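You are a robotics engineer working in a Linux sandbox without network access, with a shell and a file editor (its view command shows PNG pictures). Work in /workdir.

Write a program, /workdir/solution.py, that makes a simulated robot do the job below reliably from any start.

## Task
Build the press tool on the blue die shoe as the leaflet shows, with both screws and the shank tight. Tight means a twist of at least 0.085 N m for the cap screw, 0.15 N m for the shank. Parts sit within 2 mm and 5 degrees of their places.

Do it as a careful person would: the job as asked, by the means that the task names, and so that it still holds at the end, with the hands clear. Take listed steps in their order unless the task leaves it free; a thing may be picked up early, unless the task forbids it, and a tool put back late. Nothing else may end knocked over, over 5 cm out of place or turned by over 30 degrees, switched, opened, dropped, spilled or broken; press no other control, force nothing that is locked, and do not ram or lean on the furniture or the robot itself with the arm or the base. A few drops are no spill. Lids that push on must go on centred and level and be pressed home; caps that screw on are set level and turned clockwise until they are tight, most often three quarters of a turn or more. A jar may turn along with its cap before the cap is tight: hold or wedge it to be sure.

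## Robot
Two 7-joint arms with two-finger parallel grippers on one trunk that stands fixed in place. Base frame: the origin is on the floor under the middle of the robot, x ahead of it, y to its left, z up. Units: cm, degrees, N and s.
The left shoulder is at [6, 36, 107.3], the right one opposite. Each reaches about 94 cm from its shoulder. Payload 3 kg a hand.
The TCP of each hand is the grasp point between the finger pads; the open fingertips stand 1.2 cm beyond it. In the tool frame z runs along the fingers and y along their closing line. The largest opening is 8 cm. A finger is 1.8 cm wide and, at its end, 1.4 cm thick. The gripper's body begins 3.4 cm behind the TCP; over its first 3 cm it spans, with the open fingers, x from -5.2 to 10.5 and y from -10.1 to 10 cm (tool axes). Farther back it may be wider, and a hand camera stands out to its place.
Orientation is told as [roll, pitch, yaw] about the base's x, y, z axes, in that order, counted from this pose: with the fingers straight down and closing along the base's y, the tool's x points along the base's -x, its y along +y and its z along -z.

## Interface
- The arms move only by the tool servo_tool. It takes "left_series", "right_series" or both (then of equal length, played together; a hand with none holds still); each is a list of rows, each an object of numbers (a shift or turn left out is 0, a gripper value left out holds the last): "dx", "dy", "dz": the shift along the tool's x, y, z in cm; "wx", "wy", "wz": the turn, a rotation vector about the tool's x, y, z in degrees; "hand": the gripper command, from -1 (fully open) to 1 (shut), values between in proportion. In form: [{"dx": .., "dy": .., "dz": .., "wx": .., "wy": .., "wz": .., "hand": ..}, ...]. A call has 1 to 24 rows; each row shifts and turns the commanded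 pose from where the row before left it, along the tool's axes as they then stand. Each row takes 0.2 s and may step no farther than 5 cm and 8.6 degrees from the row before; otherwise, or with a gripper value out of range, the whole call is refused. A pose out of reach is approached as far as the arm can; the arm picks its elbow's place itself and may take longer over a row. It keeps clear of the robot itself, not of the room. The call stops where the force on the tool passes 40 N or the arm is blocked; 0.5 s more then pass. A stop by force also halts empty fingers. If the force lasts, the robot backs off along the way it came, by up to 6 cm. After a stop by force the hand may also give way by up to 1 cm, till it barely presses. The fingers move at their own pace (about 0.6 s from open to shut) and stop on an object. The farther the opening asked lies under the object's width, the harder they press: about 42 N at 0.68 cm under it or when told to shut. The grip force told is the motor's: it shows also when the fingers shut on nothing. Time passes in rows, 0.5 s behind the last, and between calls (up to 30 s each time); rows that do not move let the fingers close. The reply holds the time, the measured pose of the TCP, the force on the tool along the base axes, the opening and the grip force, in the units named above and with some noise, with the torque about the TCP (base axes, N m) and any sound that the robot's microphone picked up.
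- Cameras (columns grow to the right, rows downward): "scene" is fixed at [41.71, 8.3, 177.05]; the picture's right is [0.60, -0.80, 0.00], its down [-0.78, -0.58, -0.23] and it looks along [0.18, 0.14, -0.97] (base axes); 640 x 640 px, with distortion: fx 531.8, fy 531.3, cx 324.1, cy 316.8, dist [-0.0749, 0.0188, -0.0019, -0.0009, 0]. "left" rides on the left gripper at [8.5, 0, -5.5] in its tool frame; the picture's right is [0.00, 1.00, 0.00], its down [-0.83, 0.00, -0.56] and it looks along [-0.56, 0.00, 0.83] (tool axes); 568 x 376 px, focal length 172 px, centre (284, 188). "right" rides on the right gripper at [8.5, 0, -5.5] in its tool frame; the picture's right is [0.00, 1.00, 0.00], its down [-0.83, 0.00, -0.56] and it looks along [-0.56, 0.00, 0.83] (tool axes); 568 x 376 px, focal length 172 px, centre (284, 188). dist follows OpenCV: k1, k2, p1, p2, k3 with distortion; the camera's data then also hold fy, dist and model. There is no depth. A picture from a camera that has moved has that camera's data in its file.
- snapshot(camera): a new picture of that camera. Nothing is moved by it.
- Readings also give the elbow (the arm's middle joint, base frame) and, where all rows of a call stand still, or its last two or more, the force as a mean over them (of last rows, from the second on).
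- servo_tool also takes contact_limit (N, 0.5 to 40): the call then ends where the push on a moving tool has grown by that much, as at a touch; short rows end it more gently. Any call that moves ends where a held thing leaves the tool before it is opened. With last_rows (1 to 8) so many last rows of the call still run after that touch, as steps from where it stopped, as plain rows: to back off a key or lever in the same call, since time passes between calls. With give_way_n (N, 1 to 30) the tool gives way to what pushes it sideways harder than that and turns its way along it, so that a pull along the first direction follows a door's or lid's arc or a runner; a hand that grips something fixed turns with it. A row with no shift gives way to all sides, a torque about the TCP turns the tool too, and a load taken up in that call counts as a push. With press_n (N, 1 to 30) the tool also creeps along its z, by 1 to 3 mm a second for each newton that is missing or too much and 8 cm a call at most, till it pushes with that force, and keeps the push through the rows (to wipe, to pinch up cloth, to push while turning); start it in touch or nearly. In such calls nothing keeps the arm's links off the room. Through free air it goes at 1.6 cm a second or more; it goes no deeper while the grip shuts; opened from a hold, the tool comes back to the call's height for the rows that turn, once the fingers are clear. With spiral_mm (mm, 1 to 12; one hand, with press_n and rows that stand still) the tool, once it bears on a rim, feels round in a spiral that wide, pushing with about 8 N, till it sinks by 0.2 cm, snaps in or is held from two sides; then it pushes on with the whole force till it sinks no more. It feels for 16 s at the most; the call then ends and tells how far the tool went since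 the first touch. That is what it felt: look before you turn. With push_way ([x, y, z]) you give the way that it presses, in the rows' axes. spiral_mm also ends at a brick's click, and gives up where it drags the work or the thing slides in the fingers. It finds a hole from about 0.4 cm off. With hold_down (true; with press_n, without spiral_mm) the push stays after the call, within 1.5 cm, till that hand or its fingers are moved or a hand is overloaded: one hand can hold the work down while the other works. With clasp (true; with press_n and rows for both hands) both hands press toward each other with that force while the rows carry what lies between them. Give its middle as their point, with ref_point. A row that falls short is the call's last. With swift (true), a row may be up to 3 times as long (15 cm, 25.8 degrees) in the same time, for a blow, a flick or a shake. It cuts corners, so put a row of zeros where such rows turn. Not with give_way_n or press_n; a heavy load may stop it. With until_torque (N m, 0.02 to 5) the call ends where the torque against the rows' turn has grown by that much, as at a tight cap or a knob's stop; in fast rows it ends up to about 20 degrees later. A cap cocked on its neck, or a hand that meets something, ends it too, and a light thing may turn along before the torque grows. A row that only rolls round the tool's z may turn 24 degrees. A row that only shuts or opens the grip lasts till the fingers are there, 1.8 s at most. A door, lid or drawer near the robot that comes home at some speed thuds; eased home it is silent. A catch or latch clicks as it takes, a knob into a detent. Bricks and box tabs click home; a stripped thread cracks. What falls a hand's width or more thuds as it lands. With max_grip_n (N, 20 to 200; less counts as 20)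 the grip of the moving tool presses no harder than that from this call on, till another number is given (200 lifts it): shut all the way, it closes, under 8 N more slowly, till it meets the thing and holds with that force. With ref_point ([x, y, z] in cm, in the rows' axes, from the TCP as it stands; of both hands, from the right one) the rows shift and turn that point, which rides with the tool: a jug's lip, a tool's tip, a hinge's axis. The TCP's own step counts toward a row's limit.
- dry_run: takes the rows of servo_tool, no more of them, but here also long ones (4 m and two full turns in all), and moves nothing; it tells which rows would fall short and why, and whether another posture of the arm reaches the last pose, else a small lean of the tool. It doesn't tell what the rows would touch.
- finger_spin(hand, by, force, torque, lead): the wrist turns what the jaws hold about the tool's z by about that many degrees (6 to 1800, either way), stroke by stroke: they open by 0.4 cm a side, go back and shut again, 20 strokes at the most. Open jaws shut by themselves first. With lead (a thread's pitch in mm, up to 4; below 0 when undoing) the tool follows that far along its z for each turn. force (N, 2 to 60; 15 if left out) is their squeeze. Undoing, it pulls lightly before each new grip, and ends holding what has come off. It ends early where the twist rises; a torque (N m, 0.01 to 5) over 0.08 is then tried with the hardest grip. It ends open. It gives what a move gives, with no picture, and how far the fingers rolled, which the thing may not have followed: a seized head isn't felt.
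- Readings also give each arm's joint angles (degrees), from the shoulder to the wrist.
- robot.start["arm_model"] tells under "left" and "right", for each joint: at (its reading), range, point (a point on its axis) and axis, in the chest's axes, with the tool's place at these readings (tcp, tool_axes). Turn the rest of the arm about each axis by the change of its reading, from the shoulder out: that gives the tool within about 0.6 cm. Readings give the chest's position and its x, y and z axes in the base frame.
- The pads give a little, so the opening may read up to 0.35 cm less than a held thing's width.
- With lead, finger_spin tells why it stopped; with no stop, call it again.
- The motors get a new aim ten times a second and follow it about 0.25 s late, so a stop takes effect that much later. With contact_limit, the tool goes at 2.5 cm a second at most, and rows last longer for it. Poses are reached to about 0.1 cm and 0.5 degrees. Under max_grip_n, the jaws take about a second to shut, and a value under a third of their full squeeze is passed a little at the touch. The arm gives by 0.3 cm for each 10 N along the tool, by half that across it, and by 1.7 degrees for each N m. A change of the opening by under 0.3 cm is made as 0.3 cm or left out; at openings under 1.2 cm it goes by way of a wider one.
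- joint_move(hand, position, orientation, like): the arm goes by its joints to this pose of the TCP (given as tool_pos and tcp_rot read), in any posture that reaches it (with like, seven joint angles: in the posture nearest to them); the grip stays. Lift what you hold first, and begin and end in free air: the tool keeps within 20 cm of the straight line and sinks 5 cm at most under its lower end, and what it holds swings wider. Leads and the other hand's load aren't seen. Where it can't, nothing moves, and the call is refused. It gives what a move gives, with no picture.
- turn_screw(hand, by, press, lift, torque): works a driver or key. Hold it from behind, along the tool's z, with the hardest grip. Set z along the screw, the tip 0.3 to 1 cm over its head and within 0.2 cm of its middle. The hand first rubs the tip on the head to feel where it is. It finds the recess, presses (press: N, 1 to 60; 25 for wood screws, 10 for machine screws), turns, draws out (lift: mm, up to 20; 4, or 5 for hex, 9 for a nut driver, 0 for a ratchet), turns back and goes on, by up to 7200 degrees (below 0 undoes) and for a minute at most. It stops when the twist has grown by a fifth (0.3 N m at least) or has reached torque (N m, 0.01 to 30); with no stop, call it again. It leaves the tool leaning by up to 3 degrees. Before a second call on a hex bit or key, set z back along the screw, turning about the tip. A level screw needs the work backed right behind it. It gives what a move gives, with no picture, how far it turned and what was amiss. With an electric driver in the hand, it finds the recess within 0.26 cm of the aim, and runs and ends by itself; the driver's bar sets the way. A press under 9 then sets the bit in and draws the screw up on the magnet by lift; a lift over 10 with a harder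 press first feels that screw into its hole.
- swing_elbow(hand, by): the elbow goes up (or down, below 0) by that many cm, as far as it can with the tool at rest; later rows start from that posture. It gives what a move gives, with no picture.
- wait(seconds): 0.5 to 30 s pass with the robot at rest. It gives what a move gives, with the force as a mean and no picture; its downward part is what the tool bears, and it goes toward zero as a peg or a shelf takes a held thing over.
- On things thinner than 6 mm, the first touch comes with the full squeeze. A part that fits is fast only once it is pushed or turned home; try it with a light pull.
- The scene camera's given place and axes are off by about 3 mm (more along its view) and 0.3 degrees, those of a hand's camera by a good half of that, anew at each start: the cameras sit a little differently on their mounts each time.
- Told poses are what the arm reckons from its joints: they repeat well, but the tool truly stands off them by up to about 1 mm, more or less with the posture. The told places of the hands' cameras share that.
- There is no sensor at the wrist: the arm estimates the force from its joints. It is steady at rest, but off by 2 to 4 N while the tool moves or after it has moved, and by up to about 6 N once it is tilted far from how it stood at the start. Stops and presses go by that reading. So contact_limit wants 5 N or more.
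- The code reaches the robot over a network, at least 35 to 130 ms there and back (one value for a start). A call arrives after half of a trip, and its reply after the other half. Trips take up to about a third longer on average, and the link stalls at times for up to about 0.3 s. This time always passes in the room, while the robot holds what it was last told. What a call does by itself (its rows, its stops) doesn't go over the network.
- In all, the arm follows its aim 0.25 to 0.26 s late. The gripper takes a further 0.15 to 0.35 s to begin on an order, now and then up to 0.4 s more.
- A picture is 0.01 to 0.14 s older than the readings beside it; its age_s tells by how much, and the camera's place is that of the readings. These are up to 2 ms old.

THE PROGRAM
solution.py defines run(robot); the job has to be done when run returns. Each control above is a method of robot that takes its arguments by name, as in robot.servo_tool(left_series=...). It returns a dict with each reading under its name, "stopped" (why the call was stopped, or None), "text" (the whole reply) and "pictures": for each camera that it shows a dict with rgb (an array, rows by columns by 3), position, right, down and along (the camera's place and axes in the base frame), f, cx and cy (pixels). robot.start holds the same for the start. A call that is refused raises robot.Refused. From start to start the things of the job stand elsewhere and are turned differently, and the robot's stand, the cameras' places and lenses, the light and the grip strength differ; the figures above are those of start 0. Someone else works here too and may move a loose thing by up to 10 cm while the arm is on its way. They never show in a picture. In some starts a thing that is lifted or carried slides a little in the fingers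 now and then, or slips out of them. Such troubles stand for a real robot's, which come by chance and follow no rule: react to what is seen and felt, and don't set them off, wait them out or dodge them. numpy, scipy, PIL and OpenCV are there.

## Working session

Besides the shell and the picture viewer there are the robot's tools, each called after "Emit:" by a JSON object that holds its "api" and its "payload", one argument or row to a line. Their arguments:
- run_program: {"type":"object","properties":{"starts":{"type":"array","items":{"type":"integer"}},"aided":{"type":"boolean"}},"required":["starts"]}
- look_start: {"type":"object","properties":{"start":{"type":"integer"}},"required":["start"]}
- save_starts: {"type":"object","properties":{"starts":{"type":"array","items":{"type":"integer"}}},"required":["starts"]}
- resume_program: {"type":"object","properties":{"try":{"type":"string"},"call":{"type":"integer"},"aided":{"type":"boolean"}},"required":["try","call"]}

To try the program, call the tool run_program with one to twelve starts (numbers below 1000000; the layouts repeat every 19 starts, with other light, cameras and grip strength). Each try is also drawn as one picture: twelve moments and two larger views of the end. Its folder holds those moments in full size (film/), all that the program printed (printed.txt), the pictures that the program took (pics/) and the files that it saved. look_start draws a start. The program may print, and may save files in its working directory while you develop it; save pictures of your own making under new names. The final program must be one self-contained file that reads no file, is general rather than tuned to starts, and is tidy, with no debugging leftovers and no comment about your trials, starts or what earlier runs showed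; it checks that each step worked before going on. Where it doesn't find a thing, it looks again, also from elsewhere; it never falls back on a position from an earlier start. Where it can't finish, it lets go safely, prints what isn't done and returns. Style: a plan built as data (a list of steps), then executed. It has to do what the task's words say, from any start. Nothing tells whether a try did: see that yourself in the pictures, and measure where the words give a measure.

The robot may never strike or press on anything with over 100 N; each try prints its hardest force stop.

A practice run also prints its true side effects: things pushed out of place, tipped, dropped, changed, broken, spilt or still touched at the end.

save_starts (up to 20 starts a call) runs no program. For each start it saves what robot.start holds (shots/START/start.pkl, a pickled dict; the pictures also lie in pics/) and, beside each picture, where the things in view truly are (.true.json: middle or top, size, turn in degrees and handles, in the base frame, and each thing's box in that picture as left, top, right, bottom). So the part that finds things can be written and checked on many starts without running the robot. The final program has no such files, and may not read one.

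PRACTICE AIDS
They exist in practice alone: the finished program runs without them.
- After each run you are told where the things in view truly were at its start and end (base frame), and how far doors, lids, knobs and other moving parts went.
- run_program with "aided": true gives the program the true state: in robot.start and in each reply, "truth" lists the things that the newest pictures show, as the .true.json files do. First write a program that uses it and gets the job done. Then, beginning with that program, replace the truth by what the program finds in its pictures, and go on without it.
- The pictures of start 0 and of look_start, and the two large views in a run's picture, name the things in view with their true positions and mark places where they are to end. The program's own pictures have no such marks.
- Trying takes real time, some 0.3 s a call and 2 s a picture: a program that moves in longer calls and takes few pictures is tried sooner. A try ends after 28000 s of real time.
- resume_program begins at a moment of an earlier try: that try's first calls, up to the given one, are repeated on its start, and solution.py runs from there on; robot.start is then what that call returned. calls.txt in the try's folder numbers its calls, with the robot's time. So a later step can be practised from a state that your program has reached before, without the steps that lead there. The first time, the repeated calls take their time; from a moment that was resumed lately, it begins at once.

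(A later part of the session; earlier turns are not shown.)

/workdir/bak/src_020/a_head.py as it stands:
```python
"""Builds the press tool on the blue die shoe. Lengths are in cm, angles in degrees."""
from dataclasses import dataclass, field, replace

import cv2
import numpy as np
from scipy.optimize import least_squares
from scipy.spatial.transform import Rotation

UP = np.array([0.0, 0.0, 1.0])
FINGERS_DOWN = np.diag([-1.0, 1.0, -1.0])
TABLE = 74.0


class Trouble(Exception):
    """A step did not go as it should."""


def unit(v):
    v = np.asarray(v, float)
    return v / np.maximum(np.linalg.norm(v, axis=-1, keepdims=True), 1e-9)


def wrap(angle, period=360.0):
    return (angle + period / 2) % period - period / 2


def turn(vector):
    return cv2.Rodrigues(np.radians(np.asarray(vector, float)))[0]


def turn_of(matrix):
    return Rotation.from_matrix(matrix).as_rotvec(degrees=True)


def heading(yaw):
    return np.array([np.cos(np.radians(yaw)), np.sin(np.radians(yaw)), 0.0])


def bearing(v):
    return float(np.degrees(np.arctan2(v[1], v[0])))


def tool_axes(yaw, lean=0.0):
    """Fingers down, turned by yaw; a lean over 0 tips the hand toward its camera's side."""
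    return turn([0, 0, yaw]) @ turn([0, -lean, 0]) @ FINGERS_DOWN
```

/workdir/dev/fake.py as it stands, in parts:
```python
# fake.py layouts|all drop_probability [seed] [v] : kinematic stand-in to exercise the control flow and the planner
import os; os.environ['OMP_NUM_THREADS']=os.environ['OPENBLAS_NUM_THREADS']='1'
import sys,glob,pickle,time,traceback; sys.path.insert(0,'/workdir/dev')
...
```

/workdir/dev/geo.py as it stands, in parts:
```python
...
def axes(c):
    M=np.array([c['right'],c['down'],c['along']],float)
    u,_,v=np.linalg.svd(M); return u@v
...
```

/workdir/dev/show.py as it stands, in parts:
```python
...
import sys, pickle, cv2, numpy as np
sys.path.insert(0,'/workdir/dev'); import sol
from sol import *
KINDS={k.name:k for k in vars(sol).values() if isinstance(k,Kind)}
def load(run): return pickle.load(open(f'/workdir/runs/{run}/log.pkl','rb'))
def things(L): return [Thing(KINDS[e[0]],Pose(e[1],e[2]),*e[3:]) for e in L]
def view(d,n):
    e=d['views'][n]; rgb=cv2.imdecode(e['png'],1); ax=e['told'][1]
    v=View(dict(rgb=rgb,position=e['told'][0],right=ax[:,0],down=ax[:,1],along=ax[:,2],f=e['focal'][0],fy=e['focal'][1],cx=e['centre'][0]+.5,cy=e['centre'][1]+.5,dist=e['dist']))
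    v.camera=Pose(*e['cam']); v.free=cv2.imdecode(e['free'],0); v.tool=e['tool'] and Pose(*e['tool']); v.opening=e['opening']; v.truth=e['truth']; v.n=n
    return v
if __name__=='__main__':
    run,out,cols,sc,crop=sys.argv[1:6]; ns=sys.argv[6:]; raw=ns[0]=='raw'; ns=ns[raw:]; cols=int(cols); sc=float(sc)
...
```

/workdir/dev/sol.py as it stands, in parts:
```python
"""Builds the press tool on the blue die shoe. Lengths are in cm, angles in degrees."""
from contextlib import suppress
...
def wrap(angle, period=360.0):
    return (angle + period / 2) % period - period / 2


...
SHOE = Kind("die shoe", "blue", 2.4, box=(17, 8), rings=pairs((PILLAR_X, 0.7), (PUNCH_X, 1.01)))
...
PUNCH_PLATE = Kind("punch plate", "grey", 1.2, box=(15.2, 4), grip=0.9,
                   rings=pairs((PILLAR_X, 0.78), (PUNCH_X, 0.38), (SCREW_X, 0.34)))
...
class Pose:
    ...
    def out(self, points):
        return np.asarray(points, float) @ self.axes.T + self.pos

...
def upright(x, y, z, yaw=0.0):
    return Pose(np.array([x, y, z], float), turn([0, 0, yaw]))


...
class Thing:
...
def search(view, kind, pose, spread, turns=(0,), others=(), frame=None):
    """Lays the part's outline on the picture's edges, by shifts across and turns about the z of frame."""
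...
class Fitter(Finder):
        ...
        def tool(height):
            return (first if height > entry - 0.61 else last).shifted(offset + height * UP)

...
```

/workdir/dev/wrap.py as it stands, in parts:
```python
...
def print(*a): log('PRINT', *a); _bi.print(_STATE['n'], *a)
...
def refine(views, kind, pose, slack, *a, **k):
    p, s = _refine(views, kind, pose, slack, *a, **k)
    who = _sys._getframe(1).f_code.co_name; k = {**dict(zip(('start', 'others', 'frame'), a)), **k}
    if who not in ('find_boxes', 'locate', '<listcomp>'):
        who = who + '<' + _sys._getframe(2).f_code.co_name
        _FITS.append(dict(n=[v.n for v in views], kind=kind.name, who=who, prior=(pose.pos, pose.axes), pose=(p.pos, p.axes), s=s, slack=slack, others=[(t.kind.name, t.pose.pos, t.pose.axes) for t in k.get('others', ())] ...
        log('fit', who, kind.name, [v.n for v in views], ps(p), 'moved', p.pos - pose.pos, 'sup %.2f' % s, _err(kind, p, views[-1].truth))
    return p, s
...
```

View /tmp/o.png

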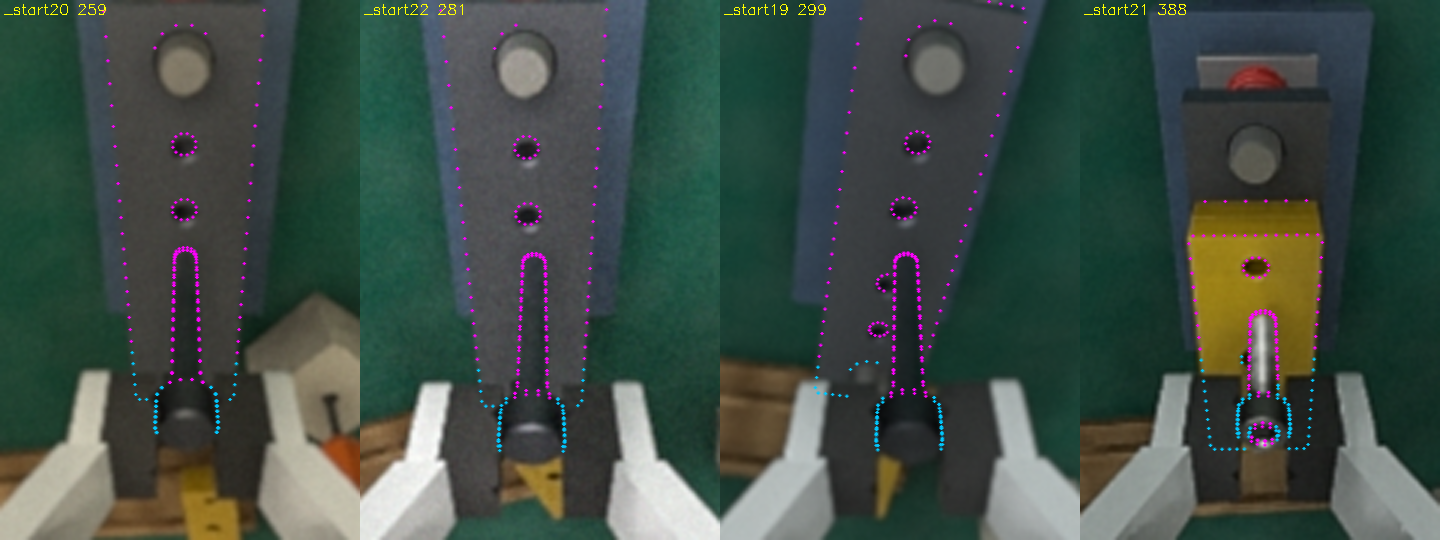

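```bash
cd /workdir && sed -i "s/if who not in ('find_boxes', 'locate', '<listcomp>'):/if who not in ('find_boxes', 'locate', '<listcomp>', 'support'):/" dev/wrap.py && cat > dev/t_guide.py <<'E'
import os; os.environ['OMP_NUM_THREADS']=os.environ['OPENBLAS_NUM_THREADS']='1'
import sys,glob,dataclasses; sys.path.insert(0,'/workdir/dev')
from show import *
from multiprocessing import Pool
np.set_printoptions(precision=2, suppress=True, linewidth=200); cv2.setNumThreads(1)
def variants(k):
    yield 'as is',k
    yield 'no rings',dataclasses.replace(k,rings=())
    yield 'big rings',dataclasses.replace(k,rings=tuple(r for r in k.rings if r[1]>.5))
    yield 'wider',dataclasses.replace(k,rings=tuple((x,r+.05) for x,r in k.rings))
def job(run):
    d=load(run); out=[]; seen=set(); shoe=upright(*np.round(d['steps'][-1]['things'][0][1]),-90)
    for f in d['fits']:
        if f['who']!='sight<sight_built' or f['kind']=='die shoe': continue
        k=KINDS[f['kind']]; others=things(f['others'])
        for n in f['n']:
            v=view(d,n); T=[t for t in v.truth if t['name']==k.name]
            if not T or sum(a==k.name for a,_ in seen)>9: continue
            seen.add((k.name,n)); true=upright(*T[0]['centre'][:2],f['prior'][0][2],-90+wrap(T[0]['yaw']+90,180))
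            sh,_=refine([v],SHOE,shoe,(.3,.3,0,0,0,2),None,[o for o in others if o.kind is not SHOE]+[Thing(k,true)])
            along=abs(v.tool.axes[1,0])>.8
            for name,kk in variants(k):
                st=search(v,kk,Pose(*f['prior']),.45,range(-3,4),others)
                p,s=refine([v],kk,Pose(*f['prior']),(.45,.45,0,0,0,3),st,others)
                out.append(((k.name,'along' if along else 'across',name),np.r_[((p.pos-true.pos-sh.pos+shoe.pos)@v.tool.axes)[:2],((p.pos-true.pos)@v.tool.axes)[:2],s]))
    return out
if __name__=='__main__':
    R=sum(Pool(2).map(job,[r.split('/')[-1] for r in sorted(glob.glob('/workdir/runs/'+sys.argv[1]))]),[])
    for key in sorted({r[0] for r in R}):
        A=np.array([r[1] for r in R if r[0]==key]); print(key,len(A),'mean',A.mean(0),'sd',A.std(0)[:4],'max',np.abs(A[:,:2]).max(0))
E
python3 dev/t_guide.py '022_*'
```

```text
('clamp bridge', 'across', 'as is') 4 mean [-0.04  0.   -0.06 -0.    0.93] sd [0.02 0.03 0.02 0.03] max [0.07 0.04]
('clamp bridge', 'across', 'big rings') 4 mean [-0.04  0.   -0.06 -0.    0.93] sd [0.02 0.03 0.02 0.03] max [0.07 0.04]
('clamp bridge', 'across', 'no rings') 4 mean [-0.04  0.   -0.06  0.    0.93] sd [0.02 0.03 0.02 0.03] max [0.07 0.04]
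('clamp bridge', 'across', 'wider') 4 mean [-0.04  0.   -0.06  0.    0.9 ] sd [0.02 0.03 0.02 0.03] max [0.07 0.04]
('clamp bridge', 'along', 'as is') 22 mean [-0.01 -0.01 -0.03 -0.05  0.94] sd [0.04 0.04 0.05 0.06] max [0.07 0.08]
('clamp bridge', 'along', 'big rings') 22 mean [ 0.08 -0.01  0.05 -0.06  0.95] sd [0.26 0.05 0.25 0.06] max [0.9  0.09]
('clamp bridge', 'along', 'no rings') 22 mean [ 0.08 -0.01  0.06 -0.06  0.93] sd [0.26 0.05 0.25 0.07] max [0.9  0.09]
('clamp bridge', 'along', 'wider') 22 mean [-0.   -0.01 -0.03 -0.06  0.88] sd [0.04 0.05 0.05 0.06] max [0.07 0.09]
('punch plate', 'across', 'as is') 5 mean [-0.01  0.1   0.   -0.03  0.9 ] sd [0.03 0.08 0.04 0.04] max [0.05 0.18]
('punch plate', 'across', 'big rings') 5 mean [-0.01  0.1   0.   -0.02  0.93] sd [0.03 0.08 0.05 0.04] max [0.05 0.19]
('punch plate', 'across', 'no rings') 5 mean [-0.01  0.1   0.   -0.02  0.94] sd [0.03 0.08 0.05 0.04] max [0.05 0.19]
('punch plate', 'across', 'wider') 5 mean [-0.01  0.1   0.   -0.02  0.87] sd [0.03 0.08 0.04 0.04] max [0.05 0.19]
('punch plate', 'along', 'as is') 45 mean [0.04 0.   0.08 0.01 0.78] sd [0.06 0.05 0.09 0.04] max [0.14 0.11]
('punch plate', 'along', 'big rings') 45 mean [0.05 0.01 0.09 0.02 0.81] sd [0.07 0.07 0.09 0.07] max [0.25 0.36]
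('punch plate', 'along', 'no rings') 45 mean [0.07 0.01 0.11 0.01 0.82] sd [0.1  0.05 0.11 0.04] max [0.52 0.12]
('punch plate', 'along', 'wider') 45 mean [0.04 0.01 0.07 0.01 0.73] sd [0.07 0.05 0.09 0.05] max [0.14 0.12]
```

```bash
cd /workdir && cat > /tmp/t.py <<'E'
import sys; sys.path.insert(0,'/workdir/dev')
from show import *
np.set_printoptions(precision=2, suppress=True, linewidth=200)
for run,ns in (('022_start20',(256,259)),('022_start22',(278,281)),('022_start19',(296,299))):
    d=load(run); shoe=upright(*np.round(d['steps'][-1]['things'][0][1]),-90); print(run,d['steps'][-1]['mounts'][0])
    f=[f for f in d['fits'] if f['n']==list(ns)][0]; others=things(f['others']); k=PUNCH_PLATE
    for n in ns:
        v=view(d,n); T=[t for t in v.truth if t['name']==k.name][0]; true=upright(*T['centre'][:2],81.5,-90)
        oo=[o for o in others if o.kind is not SHOE]+[Thing(k,true)]
        sh=refine([v],SHOE,shoe,(.3,.3,0,0,0,2),None,oo)[0]; shz=refine([v],SHOE,shoe,(.3,.3,.3,0,0,2),None,oo)[0]
        p=refine([v],k,true,(.45,.45,0,0,0,3),None,others)[0]; pz=refine([v],k,true,(.45,.45,.3,0,0,3),None,others)[0]
        print(n,'shoe',sh.pos-shoe.pos,shz.pos-shoe.pos,'plate',p.pos-true.pos,pz.pos-true.pos,T['foot_top_z'])
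E
python3 /tmp/t.py; python3 dev/show.py 022_start20 /tmp/o.png 3 2.6 170,0,400,290 256 259 022_start22:281
```

```text
022_start20 [-0.02  0.06 -0.17  0.35 -0.13  0.09]
256 shoe [0.01 0.05 0.  ] [0.02 0.05 0.1 ] plate [0.06 0.05 0.  ] [0.05 0.13 0.11] [81.5, 82.7]
259 shoe [0.01 0.06 0.  ] [0.01 0.07 0.13] plate [0.05 0.01 0.  ] [ 0.05  0.   -0.  ] [81.5, 82.7]
022_start22 [ 0.16 -0.02  0.24  0.29  0.09 -0.  ]
278 shoe [-0.01  0.11  0.  ] [-0.    0.11  0.09] plate [-0.03  0.01  0.  ] [-0.03  0.02  0.01] [81.5, 82.7]
281 shoe [0.02 0.03 0.  ] [0.02 0.04 0.08] plate [-0.01 -0.01  0.  ] [-0.01 -0.01  0.02] [81.5, 82.7]
022_start19 [-0.12 -0.02  0.27  0.21  0.06  0.08]
296 shoe [0.04 0.13 0.  ] [0.03 0.14 0.14] plate [0.04 0.11 0.  ] [0.04 0.11 0.03] [81.5, 82.7]
299 shoe [0.01 0.13 0.  ] [0.   0.14 0.14] plate [0.03 0.06 0.  ] [ 0.03  0.05 -0.04] [81.5, 82.7]
```

View /tmp/o.png

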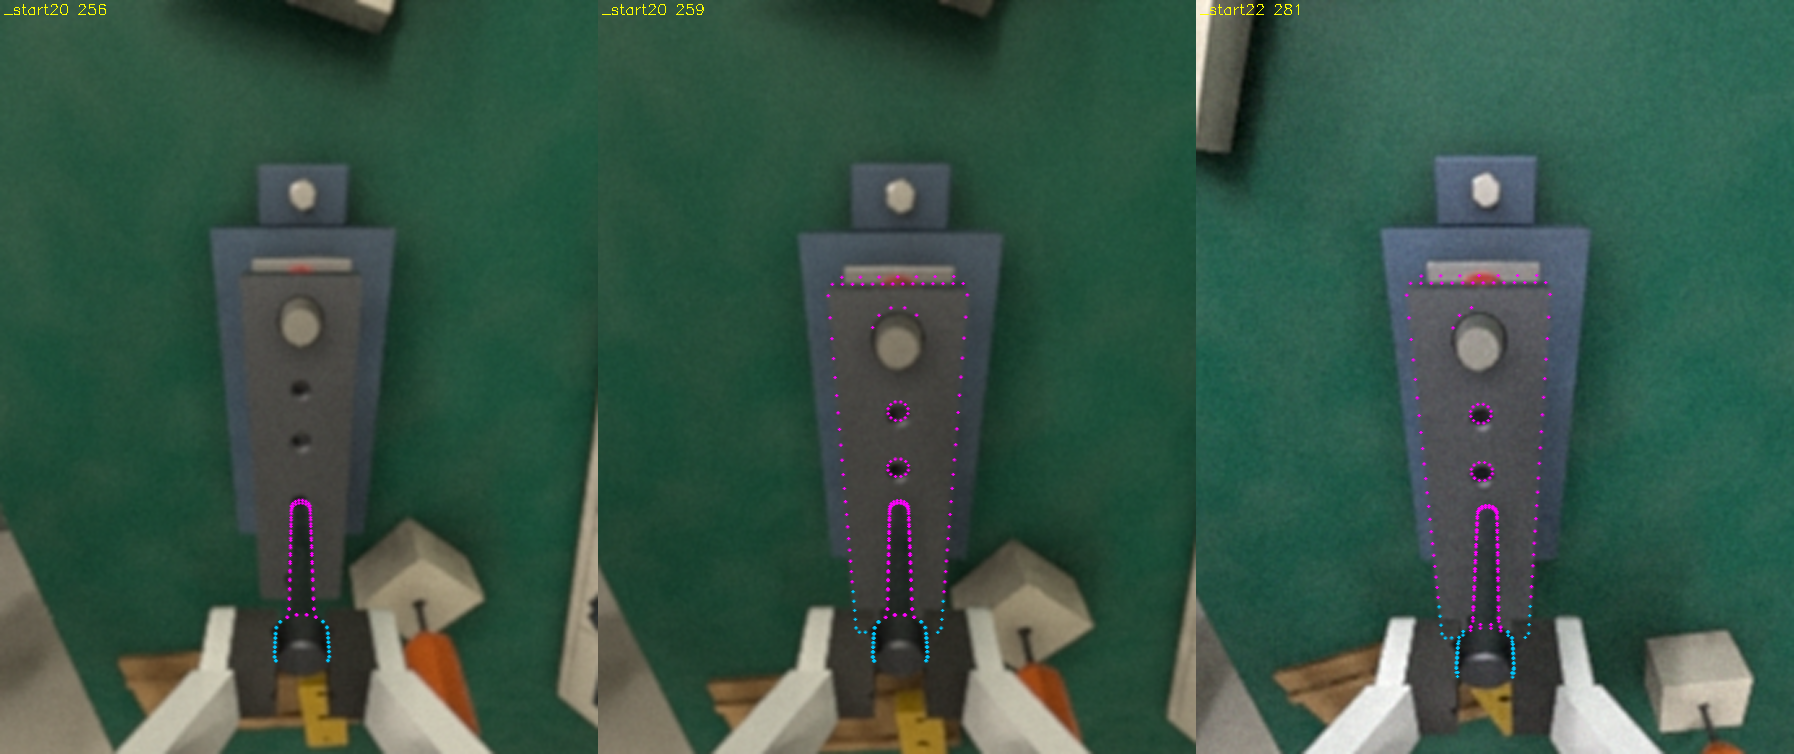

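```bash
cd /workdir && ls && wc -l src/* dev/* && ls runs | tail -20
```

```text
__pycache__
bak
dev
pics
runs
shots
solution.py
src
start0
    49 src/a_head.py
   222 src/b_parts.py
   312 src/c_vision.py
   160 src/d_locate.py
   212 src/e_arm.py
   311 src/f_bench.py
   375 src/g_handling.py
   149 src/h_screws.py
    54 src/i_plan.py
    33 dev/base0.py
     3 dev/build.sh
    56 dev/cal.py
    30 dev/drops.py
     9 dev/ed.py
    31 dev/edge.py
    75 dev/exp1.py
    24 dev/exp2.py
    35 dev/exp_drop.py
    74 dev/fake.py
    45 dev/geo.py
    12 dev/lay.py
     3 dev/lg.sh
    10 dev/mini.py
    15 dev/mont.py
    30 dev/refit.py
    29 dev/show.py
  1844 dev/sol.py
    30 dev/t_guide.py
    27 dev/t_locate.py
    29 dev/t_slide.py
    90 dev/wrap.py
  4378 total
021_start19
021_start20
021_start21
021_start22
021_start23
021_start24
021_start25
021_start26
021_start27
021_start28
021_start32
021_start33
022_start19
022_start20
022_start21
022_start22
022_start24
022_start29
022_start32
022_start33
```

```bash
cd /workdir && cat src/a_head.py src/b_parts.py
```

```text
"""Builds the press tool on the blue die shoe. Lengths are in cm, angles in degrees."""
from contextlib import suppress
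from dataclasses import dataclass, field
from itertools import chain, product

import cv2
import numpy as np
from scipy.optimize import least_squares
from scipy.spatial import KDTree
from scipy.spatial.transform import Rotation

UP = np.array([0.0, 0.0, 1.0])
FINGERS_DOWN = np.diag([-1.0, 1.0, -1.0])
TABLE = 74.0


class Trouble(Exception):
    """A step did not go as it should."""


def unit(v):
    v = np.asarray(v, float)
    return v / np.maximum(np.linalg.norm(v, axis=-1, keepdims=True), 1e-9)


def wrap(angle, period=360.0):
    return (angle + period / 2) % period - period / 2


def turn(vector):
    return cv2.Rodrigues(np.radians(np.asarray(vector, float)))[0]


def turn_of(matrix):
    return Rotation.from_matrix(matrix).as_rotvec(degrees=True)


def heading(yaw):
    return np.array([np.cos(np.radians(yaw)), np.sin(np.radians(yaw)), 0.0])


def bearing(v):
    return float(np.degrees(np.arctan2(v[1], v[0])))


def tool_axes(yaw, lean=0.0):
    """Fingers down, turned by yaw; a lean over 0 tips the hand toward its camera's side."""
    return turn([0, 0, yaw]) @ turn([0, -lean, 0]) @ FINGERS_DOWN


# ------------------------------------------------------------------------------------- the parts

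@dataclass(frozen=True)
class Kind:
    """A shape with its origin in the middle of its foot: a box, or a stack of cylinders."""
    name: str
    colour: str
    height: float
    box: tuple = ()      # length, width
    drums: tuple = ()    # (from z, to z, radius) each
    rings: tuple = ()    # (x, radius) of each circle that shows on the top face
    grip: float = 0.0    # height of the TCP over the foot when it is carried
    step: int = 10       # the turn after which it can be taken or set down alike

    @property
    def width(self):
        return self.box[1] if self.box else 2 * self.drums[-1][2]

    @property
    def turns(self):
        return range(0, 360, 180 if self.box else self.step)

    @property
    def reversible(self):
        return len(self.drums) == 1

    @property
    def stands(self):
        """Whether it stands safely on the bare bench."""
        return len(self.drums) < 2 and self.height < 2 * self.width


def pairs(*rings):
    return tuple((side * x, radius) for x, radius in rings for side in (-1, 1))


PILLAR_X, PUNCH_X, SCREW_X = 6.2, 1.5, 3.7
SHOE = Kind("die shoe", "blue", 2.4, box=(17, 8), rings=pairs((PILLAR_X, 0.7), (PUNCH_X, 1.01)))
LUG = Kind("shoe's lug", "blue", 0.9, box=(2.2, 4))
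BOLT = Kind("shoe's bolt", "grey", 0.55, drums=((0, 0.55, 0.58),))
BLOCK = Kind("tool block", "white", 2.6, box=(19, 9))
STAND = Kind("driver stand", "white", 4.0, box=(6, 6), rings=((0, 0.42),))
DRIVER = Kind("hex driver", "orange", 12.6, drums=((0, 7, 0.25), (7, 12.1, 1.43)), rings=((0, 1.07),),
              grip=10.4, step=45)
PILLAR = Kind("guide pillar", "grey", 9.0, drums=((0, 9, 0.7),), rings=((0, 0.55),), grip=7.4)
BUSH = Kind("die bush", "brass", 2.2, drums=((0, 2.2, 1.0),), rings=((0, 0.36),), grip=2.2)
SPRING = Kind("die spring", "red", 3.0, drums=((0, 3, 1.13),), rings=((0, 0.8),), grip=2.5)
PUNCH = Kind("punch", "grey", 5.5, drums=((0, 4.7, 0.3), (4.7, 5.5, 0.6)), grip=5.75)
SCREW = Kind("cap screw", "grey", 3.1, drums=((0, 2.5, 0.3), (2.5, 3.1, 0.5)), rings=((0, 0.28),), grip=3.4)
SHANK = Kind("shank", "grey", 3.9, drums=((0, 0.9, 0.5), (0.9, 3.9, 1.25)), rings=((0, 1.1),), grip=3.2)
STRIPPER = Kind("stripper plate", "grey", 0.8, box=(15.2, 4), grip=0.8,
                rings=pairs((PILLAR_X, 0.78), (PUNCH_X, 0.38)))
PUNCH_PLATE = Kind("punch plate", "grey", 1.2, box=(15.2, 4), grip=0.9,
                   rings=pairs((PILLAR_X, 0.78), (PUNCH_X, 0.38), (SCREW_X, 0.34)))
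BRIDGE = Kind("clamp bridge", "yellow", 1.8, box=(9.6, 3.6), grip=1.7,
              rings=pairs((SCREW_X, 0.36)) + ((0, 0.53),))
SHOE_FIXINGS = [(kind, (side * 9.6, 0, z)) for kind, z in ((LUG, 0), (BOLT, LUG.height)) for side in (-1, 1)]
BLOCK_PLACES = [(PILLAR, (-7.5, 2.4, 0.8)), (PILLAR, (-7.5, -2.4, 0.8)),
                (PUNCH, (-3, 2.4, 0.55)), (PUNCH, (-3, -2.4, 0.55)),
                (SCREW, (1, 2.4, 1.2)), (SCREW, (1, -2.4, 1.2)), (SHANK, (6, 0, 1.7))]


@dataclass(eq=False)
class Pose:
    pos: np.ndarray
    axes: np.ndarray = field(default_factory=lambda: np.eye(3))

    def __matmul__(self, other):
        return Pose(self.out(other.pos), self.axes @ other.axes)

    def inverse(self):
        return Pose(-self.pos @ self.axes, self.axes.T)

    def out(self, points):
        return np.asarray(points, float) @ self.axes.T + self.pos

    def into(self, points):
        return (np.asarray(points, float) - self.pos) @ self.axes

    def shifted(self, by):
        return Pose(self.pos + by, self.axes)

    @property
    def yaw(self):
        return bearing(self.axes[:, 0])

    @property
    def tilt(self):
        return float(np.degrees(np.arccos(np.clip(self.axes[2, 2], -1, 1))))


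def upright(x, y, z, yaw=0.0):
    return Pose(np.array([x, y, z], float), turn([0, 0, yaw]))


DRIVER_IN_STAND = upright(0, 0, 0.55, 22.5)


@dataclass(eq=False)
class Thing:
    kind: Kind
    pose: Pose
    built: bool = False
    holder: "Thing" = None
    doubt: float = 0.0      # how far it may have gone from pose
    handled: bool = False   # once the fingers have been at it, it may lie in any way

    @property
    def middle(self):
        return self.pose.out(self.kind.height / 2 * UP)

    @property
    def top(self):
        return self.pose.out(skin(self.kind))[:, 2].max()

    @property
    def ways_up(self):
        """Its pose, and the same end over end where both ends are alike."""
        return [self.pose] + [self.pose @ Pose(self.kind.height * UP, turn([0, 180, 0]))] * self.kind.reversible

    def contains(self, points):
        local = self.pose.into(points)
        if self.kind.box:
            return (np.abs(local - self.kind.height / 2 * UP) < np.array([*self.kind.box, self.kind.height]) / 2).all(1)
        return np.any([(local[:, 2] > low) & (local[:, 2] < high) & (np.hypot(*local[:, :2].T) < radius)
                       for low, high, radius in self.kind.drums], 0)

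    def hides(self, points, eye, margin=0.15):
        """Which of the points lie in or behind it, as seen from eye."""
        near = self.pose.into(points)
        rays = self.pose.into(eye) - near + 1e-9

        def between(axis, low, high):
            return np.sort(np.clip((np.array([[low], [high]]) - near[:, axis]) / rays[:, axis], 0, 1), 0)

        if self.kind.box:
            spans = [between(axis, -size / 2 - margin, size / 2 + margin) for axis, size in enumerate(self.kind.box)]
            enter, leave = np.stack(spans + [between(2, 0, self.kind.height)], 1)
            return enter.max(0) < leave.min(0)
        hidden = np.zeros(len(near), bool)
        nearest = -(near[:, :2] * rays[:, :2]).sum(1) / (rays[:, :2] ** 2).sum(1)
        for low, high, radius in self.kind.drums:
            enter, leave = between(2, low, high)
            passes = near + np.clip(nearest, enter, leave)[:, None] * rays
            hidden |= (enter < leave) & (np.hypot(*passes[:, :2].T) < radius + margin)
        return hidden


def arc(centre, radius, count, start=0.0, span=2 * np.pi):
    angle = start + span * (np.arange(count) + 0.5) / count
    cos, sin = np.cos(angle), np.sin(angle)
    return np.asarray(centre) + radius * np.c_[cos, sin, 0 * cos], np.c_[-sin, cos, 0 * cos]


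def line(a, b, count):
    a, b = np.asarray(a, float), np.asarray(b, float)
    return a + (b - a) * (np.arange(count)[:, None] + 0.5) / count, np.tile(unit(b - a), (count, 1))


def joined(pieces):
    return np.vstack([piece[0] for piece in pieces]), np.vstack([piece[1] for piece in pieces])


def outline(kind, eye):
    """Points and tangents of the edges that show from eye, all in the part's frame."""
    top = kind.height
    pieces = [arc((x, 0, top), radius, 12) for x, radius in kind.rings if eye[2] > top]
    if kind.box:
        corners = np.array([[-1, -1], [1, -1], [1, 1], [-1, 1]]) * kind.box / 2
        for a, b in zip(corners, np.roll(corners, -1, 0)):
            count = int(10 + np.linalg.norm(b - a))
            pieces.append(line((*a, top), (*b, top), count))
            if (eye[:2] - a) @ unit(a + b) > 0.1 * abs(eye[2]):
                pieces.append(line((*a, 0), (*b, 0), count // 2))
        return joined(pieces)
    toward, far = np.arctan2(eye[1], eye[0]), max(np.hypot(*eye[:2]), 1e-6)
    for low, high, radius in kind.drums:
        half = np.arccos(min(radius / far, 1.0))
        for angle in (toward - half, toward + half) if half else ():
            x, y = radius * np.cos(angle), radius * np.sin(angle)
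            pieces.append(line((x, y, low + 0.1), (x, y, high - 0.1), int(3 + 2.5 * (high - low))))
        for z, faces_eye in [(low + 0.08, eye[2] < low)] + [(top - 0.08, eye[2] > top)] * (high == top):
            if faces_eye:
                pieces.append(arc((0, 0, z), radius, 14, toward + half, 2 * (np.pi - half)))
            elif half:
                pieces.append(arc((0, 0, z), radius, 8, toward - half, 2 * half))
    points, tangents = joined(pieces)
    shows = ~Thing(kind, upright(0, 0, 0)).hides(points, eye, -0.05)
    return points[shows], tangents[shows]


def core(kind):
    """Points spread through the inside of a part."""
    if kind.box:
        return np.array([(x * kind.box[0], y * kind.box[1], kind.height / 2)
                         for x in (-0.45, -0.17, 0.17, 0.45) for y in (-0.33, 0.33)])
    low = kind.drums[-1][0] if kind is DRIVER else 0
    return np.linspace(low + 0.3, kind.height - 0.3, 6)[:, None] * UP


def skin(kind):
    """Points all over a part's top and sides, for keeping clear of it."""
    if kind.box:
        axes = [np.linspace(-size / 2, size / 2, int(size) + 2) for size in kind.box]
        return np.stack(np.meshgrid(*axes, [0, kind.height]), -1).reshape(-1, 3)
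    return np.vstack([arc((0, 0, z), radius, 10)[0] for low, high, radius in kind.drums
                      for z in np.linspace(low, high, int(high - low) + 2)])


def resting(kind, spot, yaw, tilt=0.0):
    """The pose of a part whose middle is over the spot and whose lowest point is level with it."""
    axes = turn([0, 0, yaw]) @ turn([0, tilt, 0])
    lowest = 0 if kind.box else min(z * axes[2, 2] - radius * abs(axes[2, 0])
                                    for low, high, radius in kind.drums for z in (low, high))
    return Pose(np.r_[spot[:2] - kind.height / 2 * axes[:2, 2], spot[2] - lowest], axes)


def lying_tilt(kind):
    """How far from upright a round part comes to lie: on its head and its tip, or on a long drum."""
    (_, _, thin), (low, high, thick) = kind.drums[0], kind.drums[-1]
    return 90 - (np.degrees(np.arctan2(thick - thin, low)) if high - low < 1 else 0)
```

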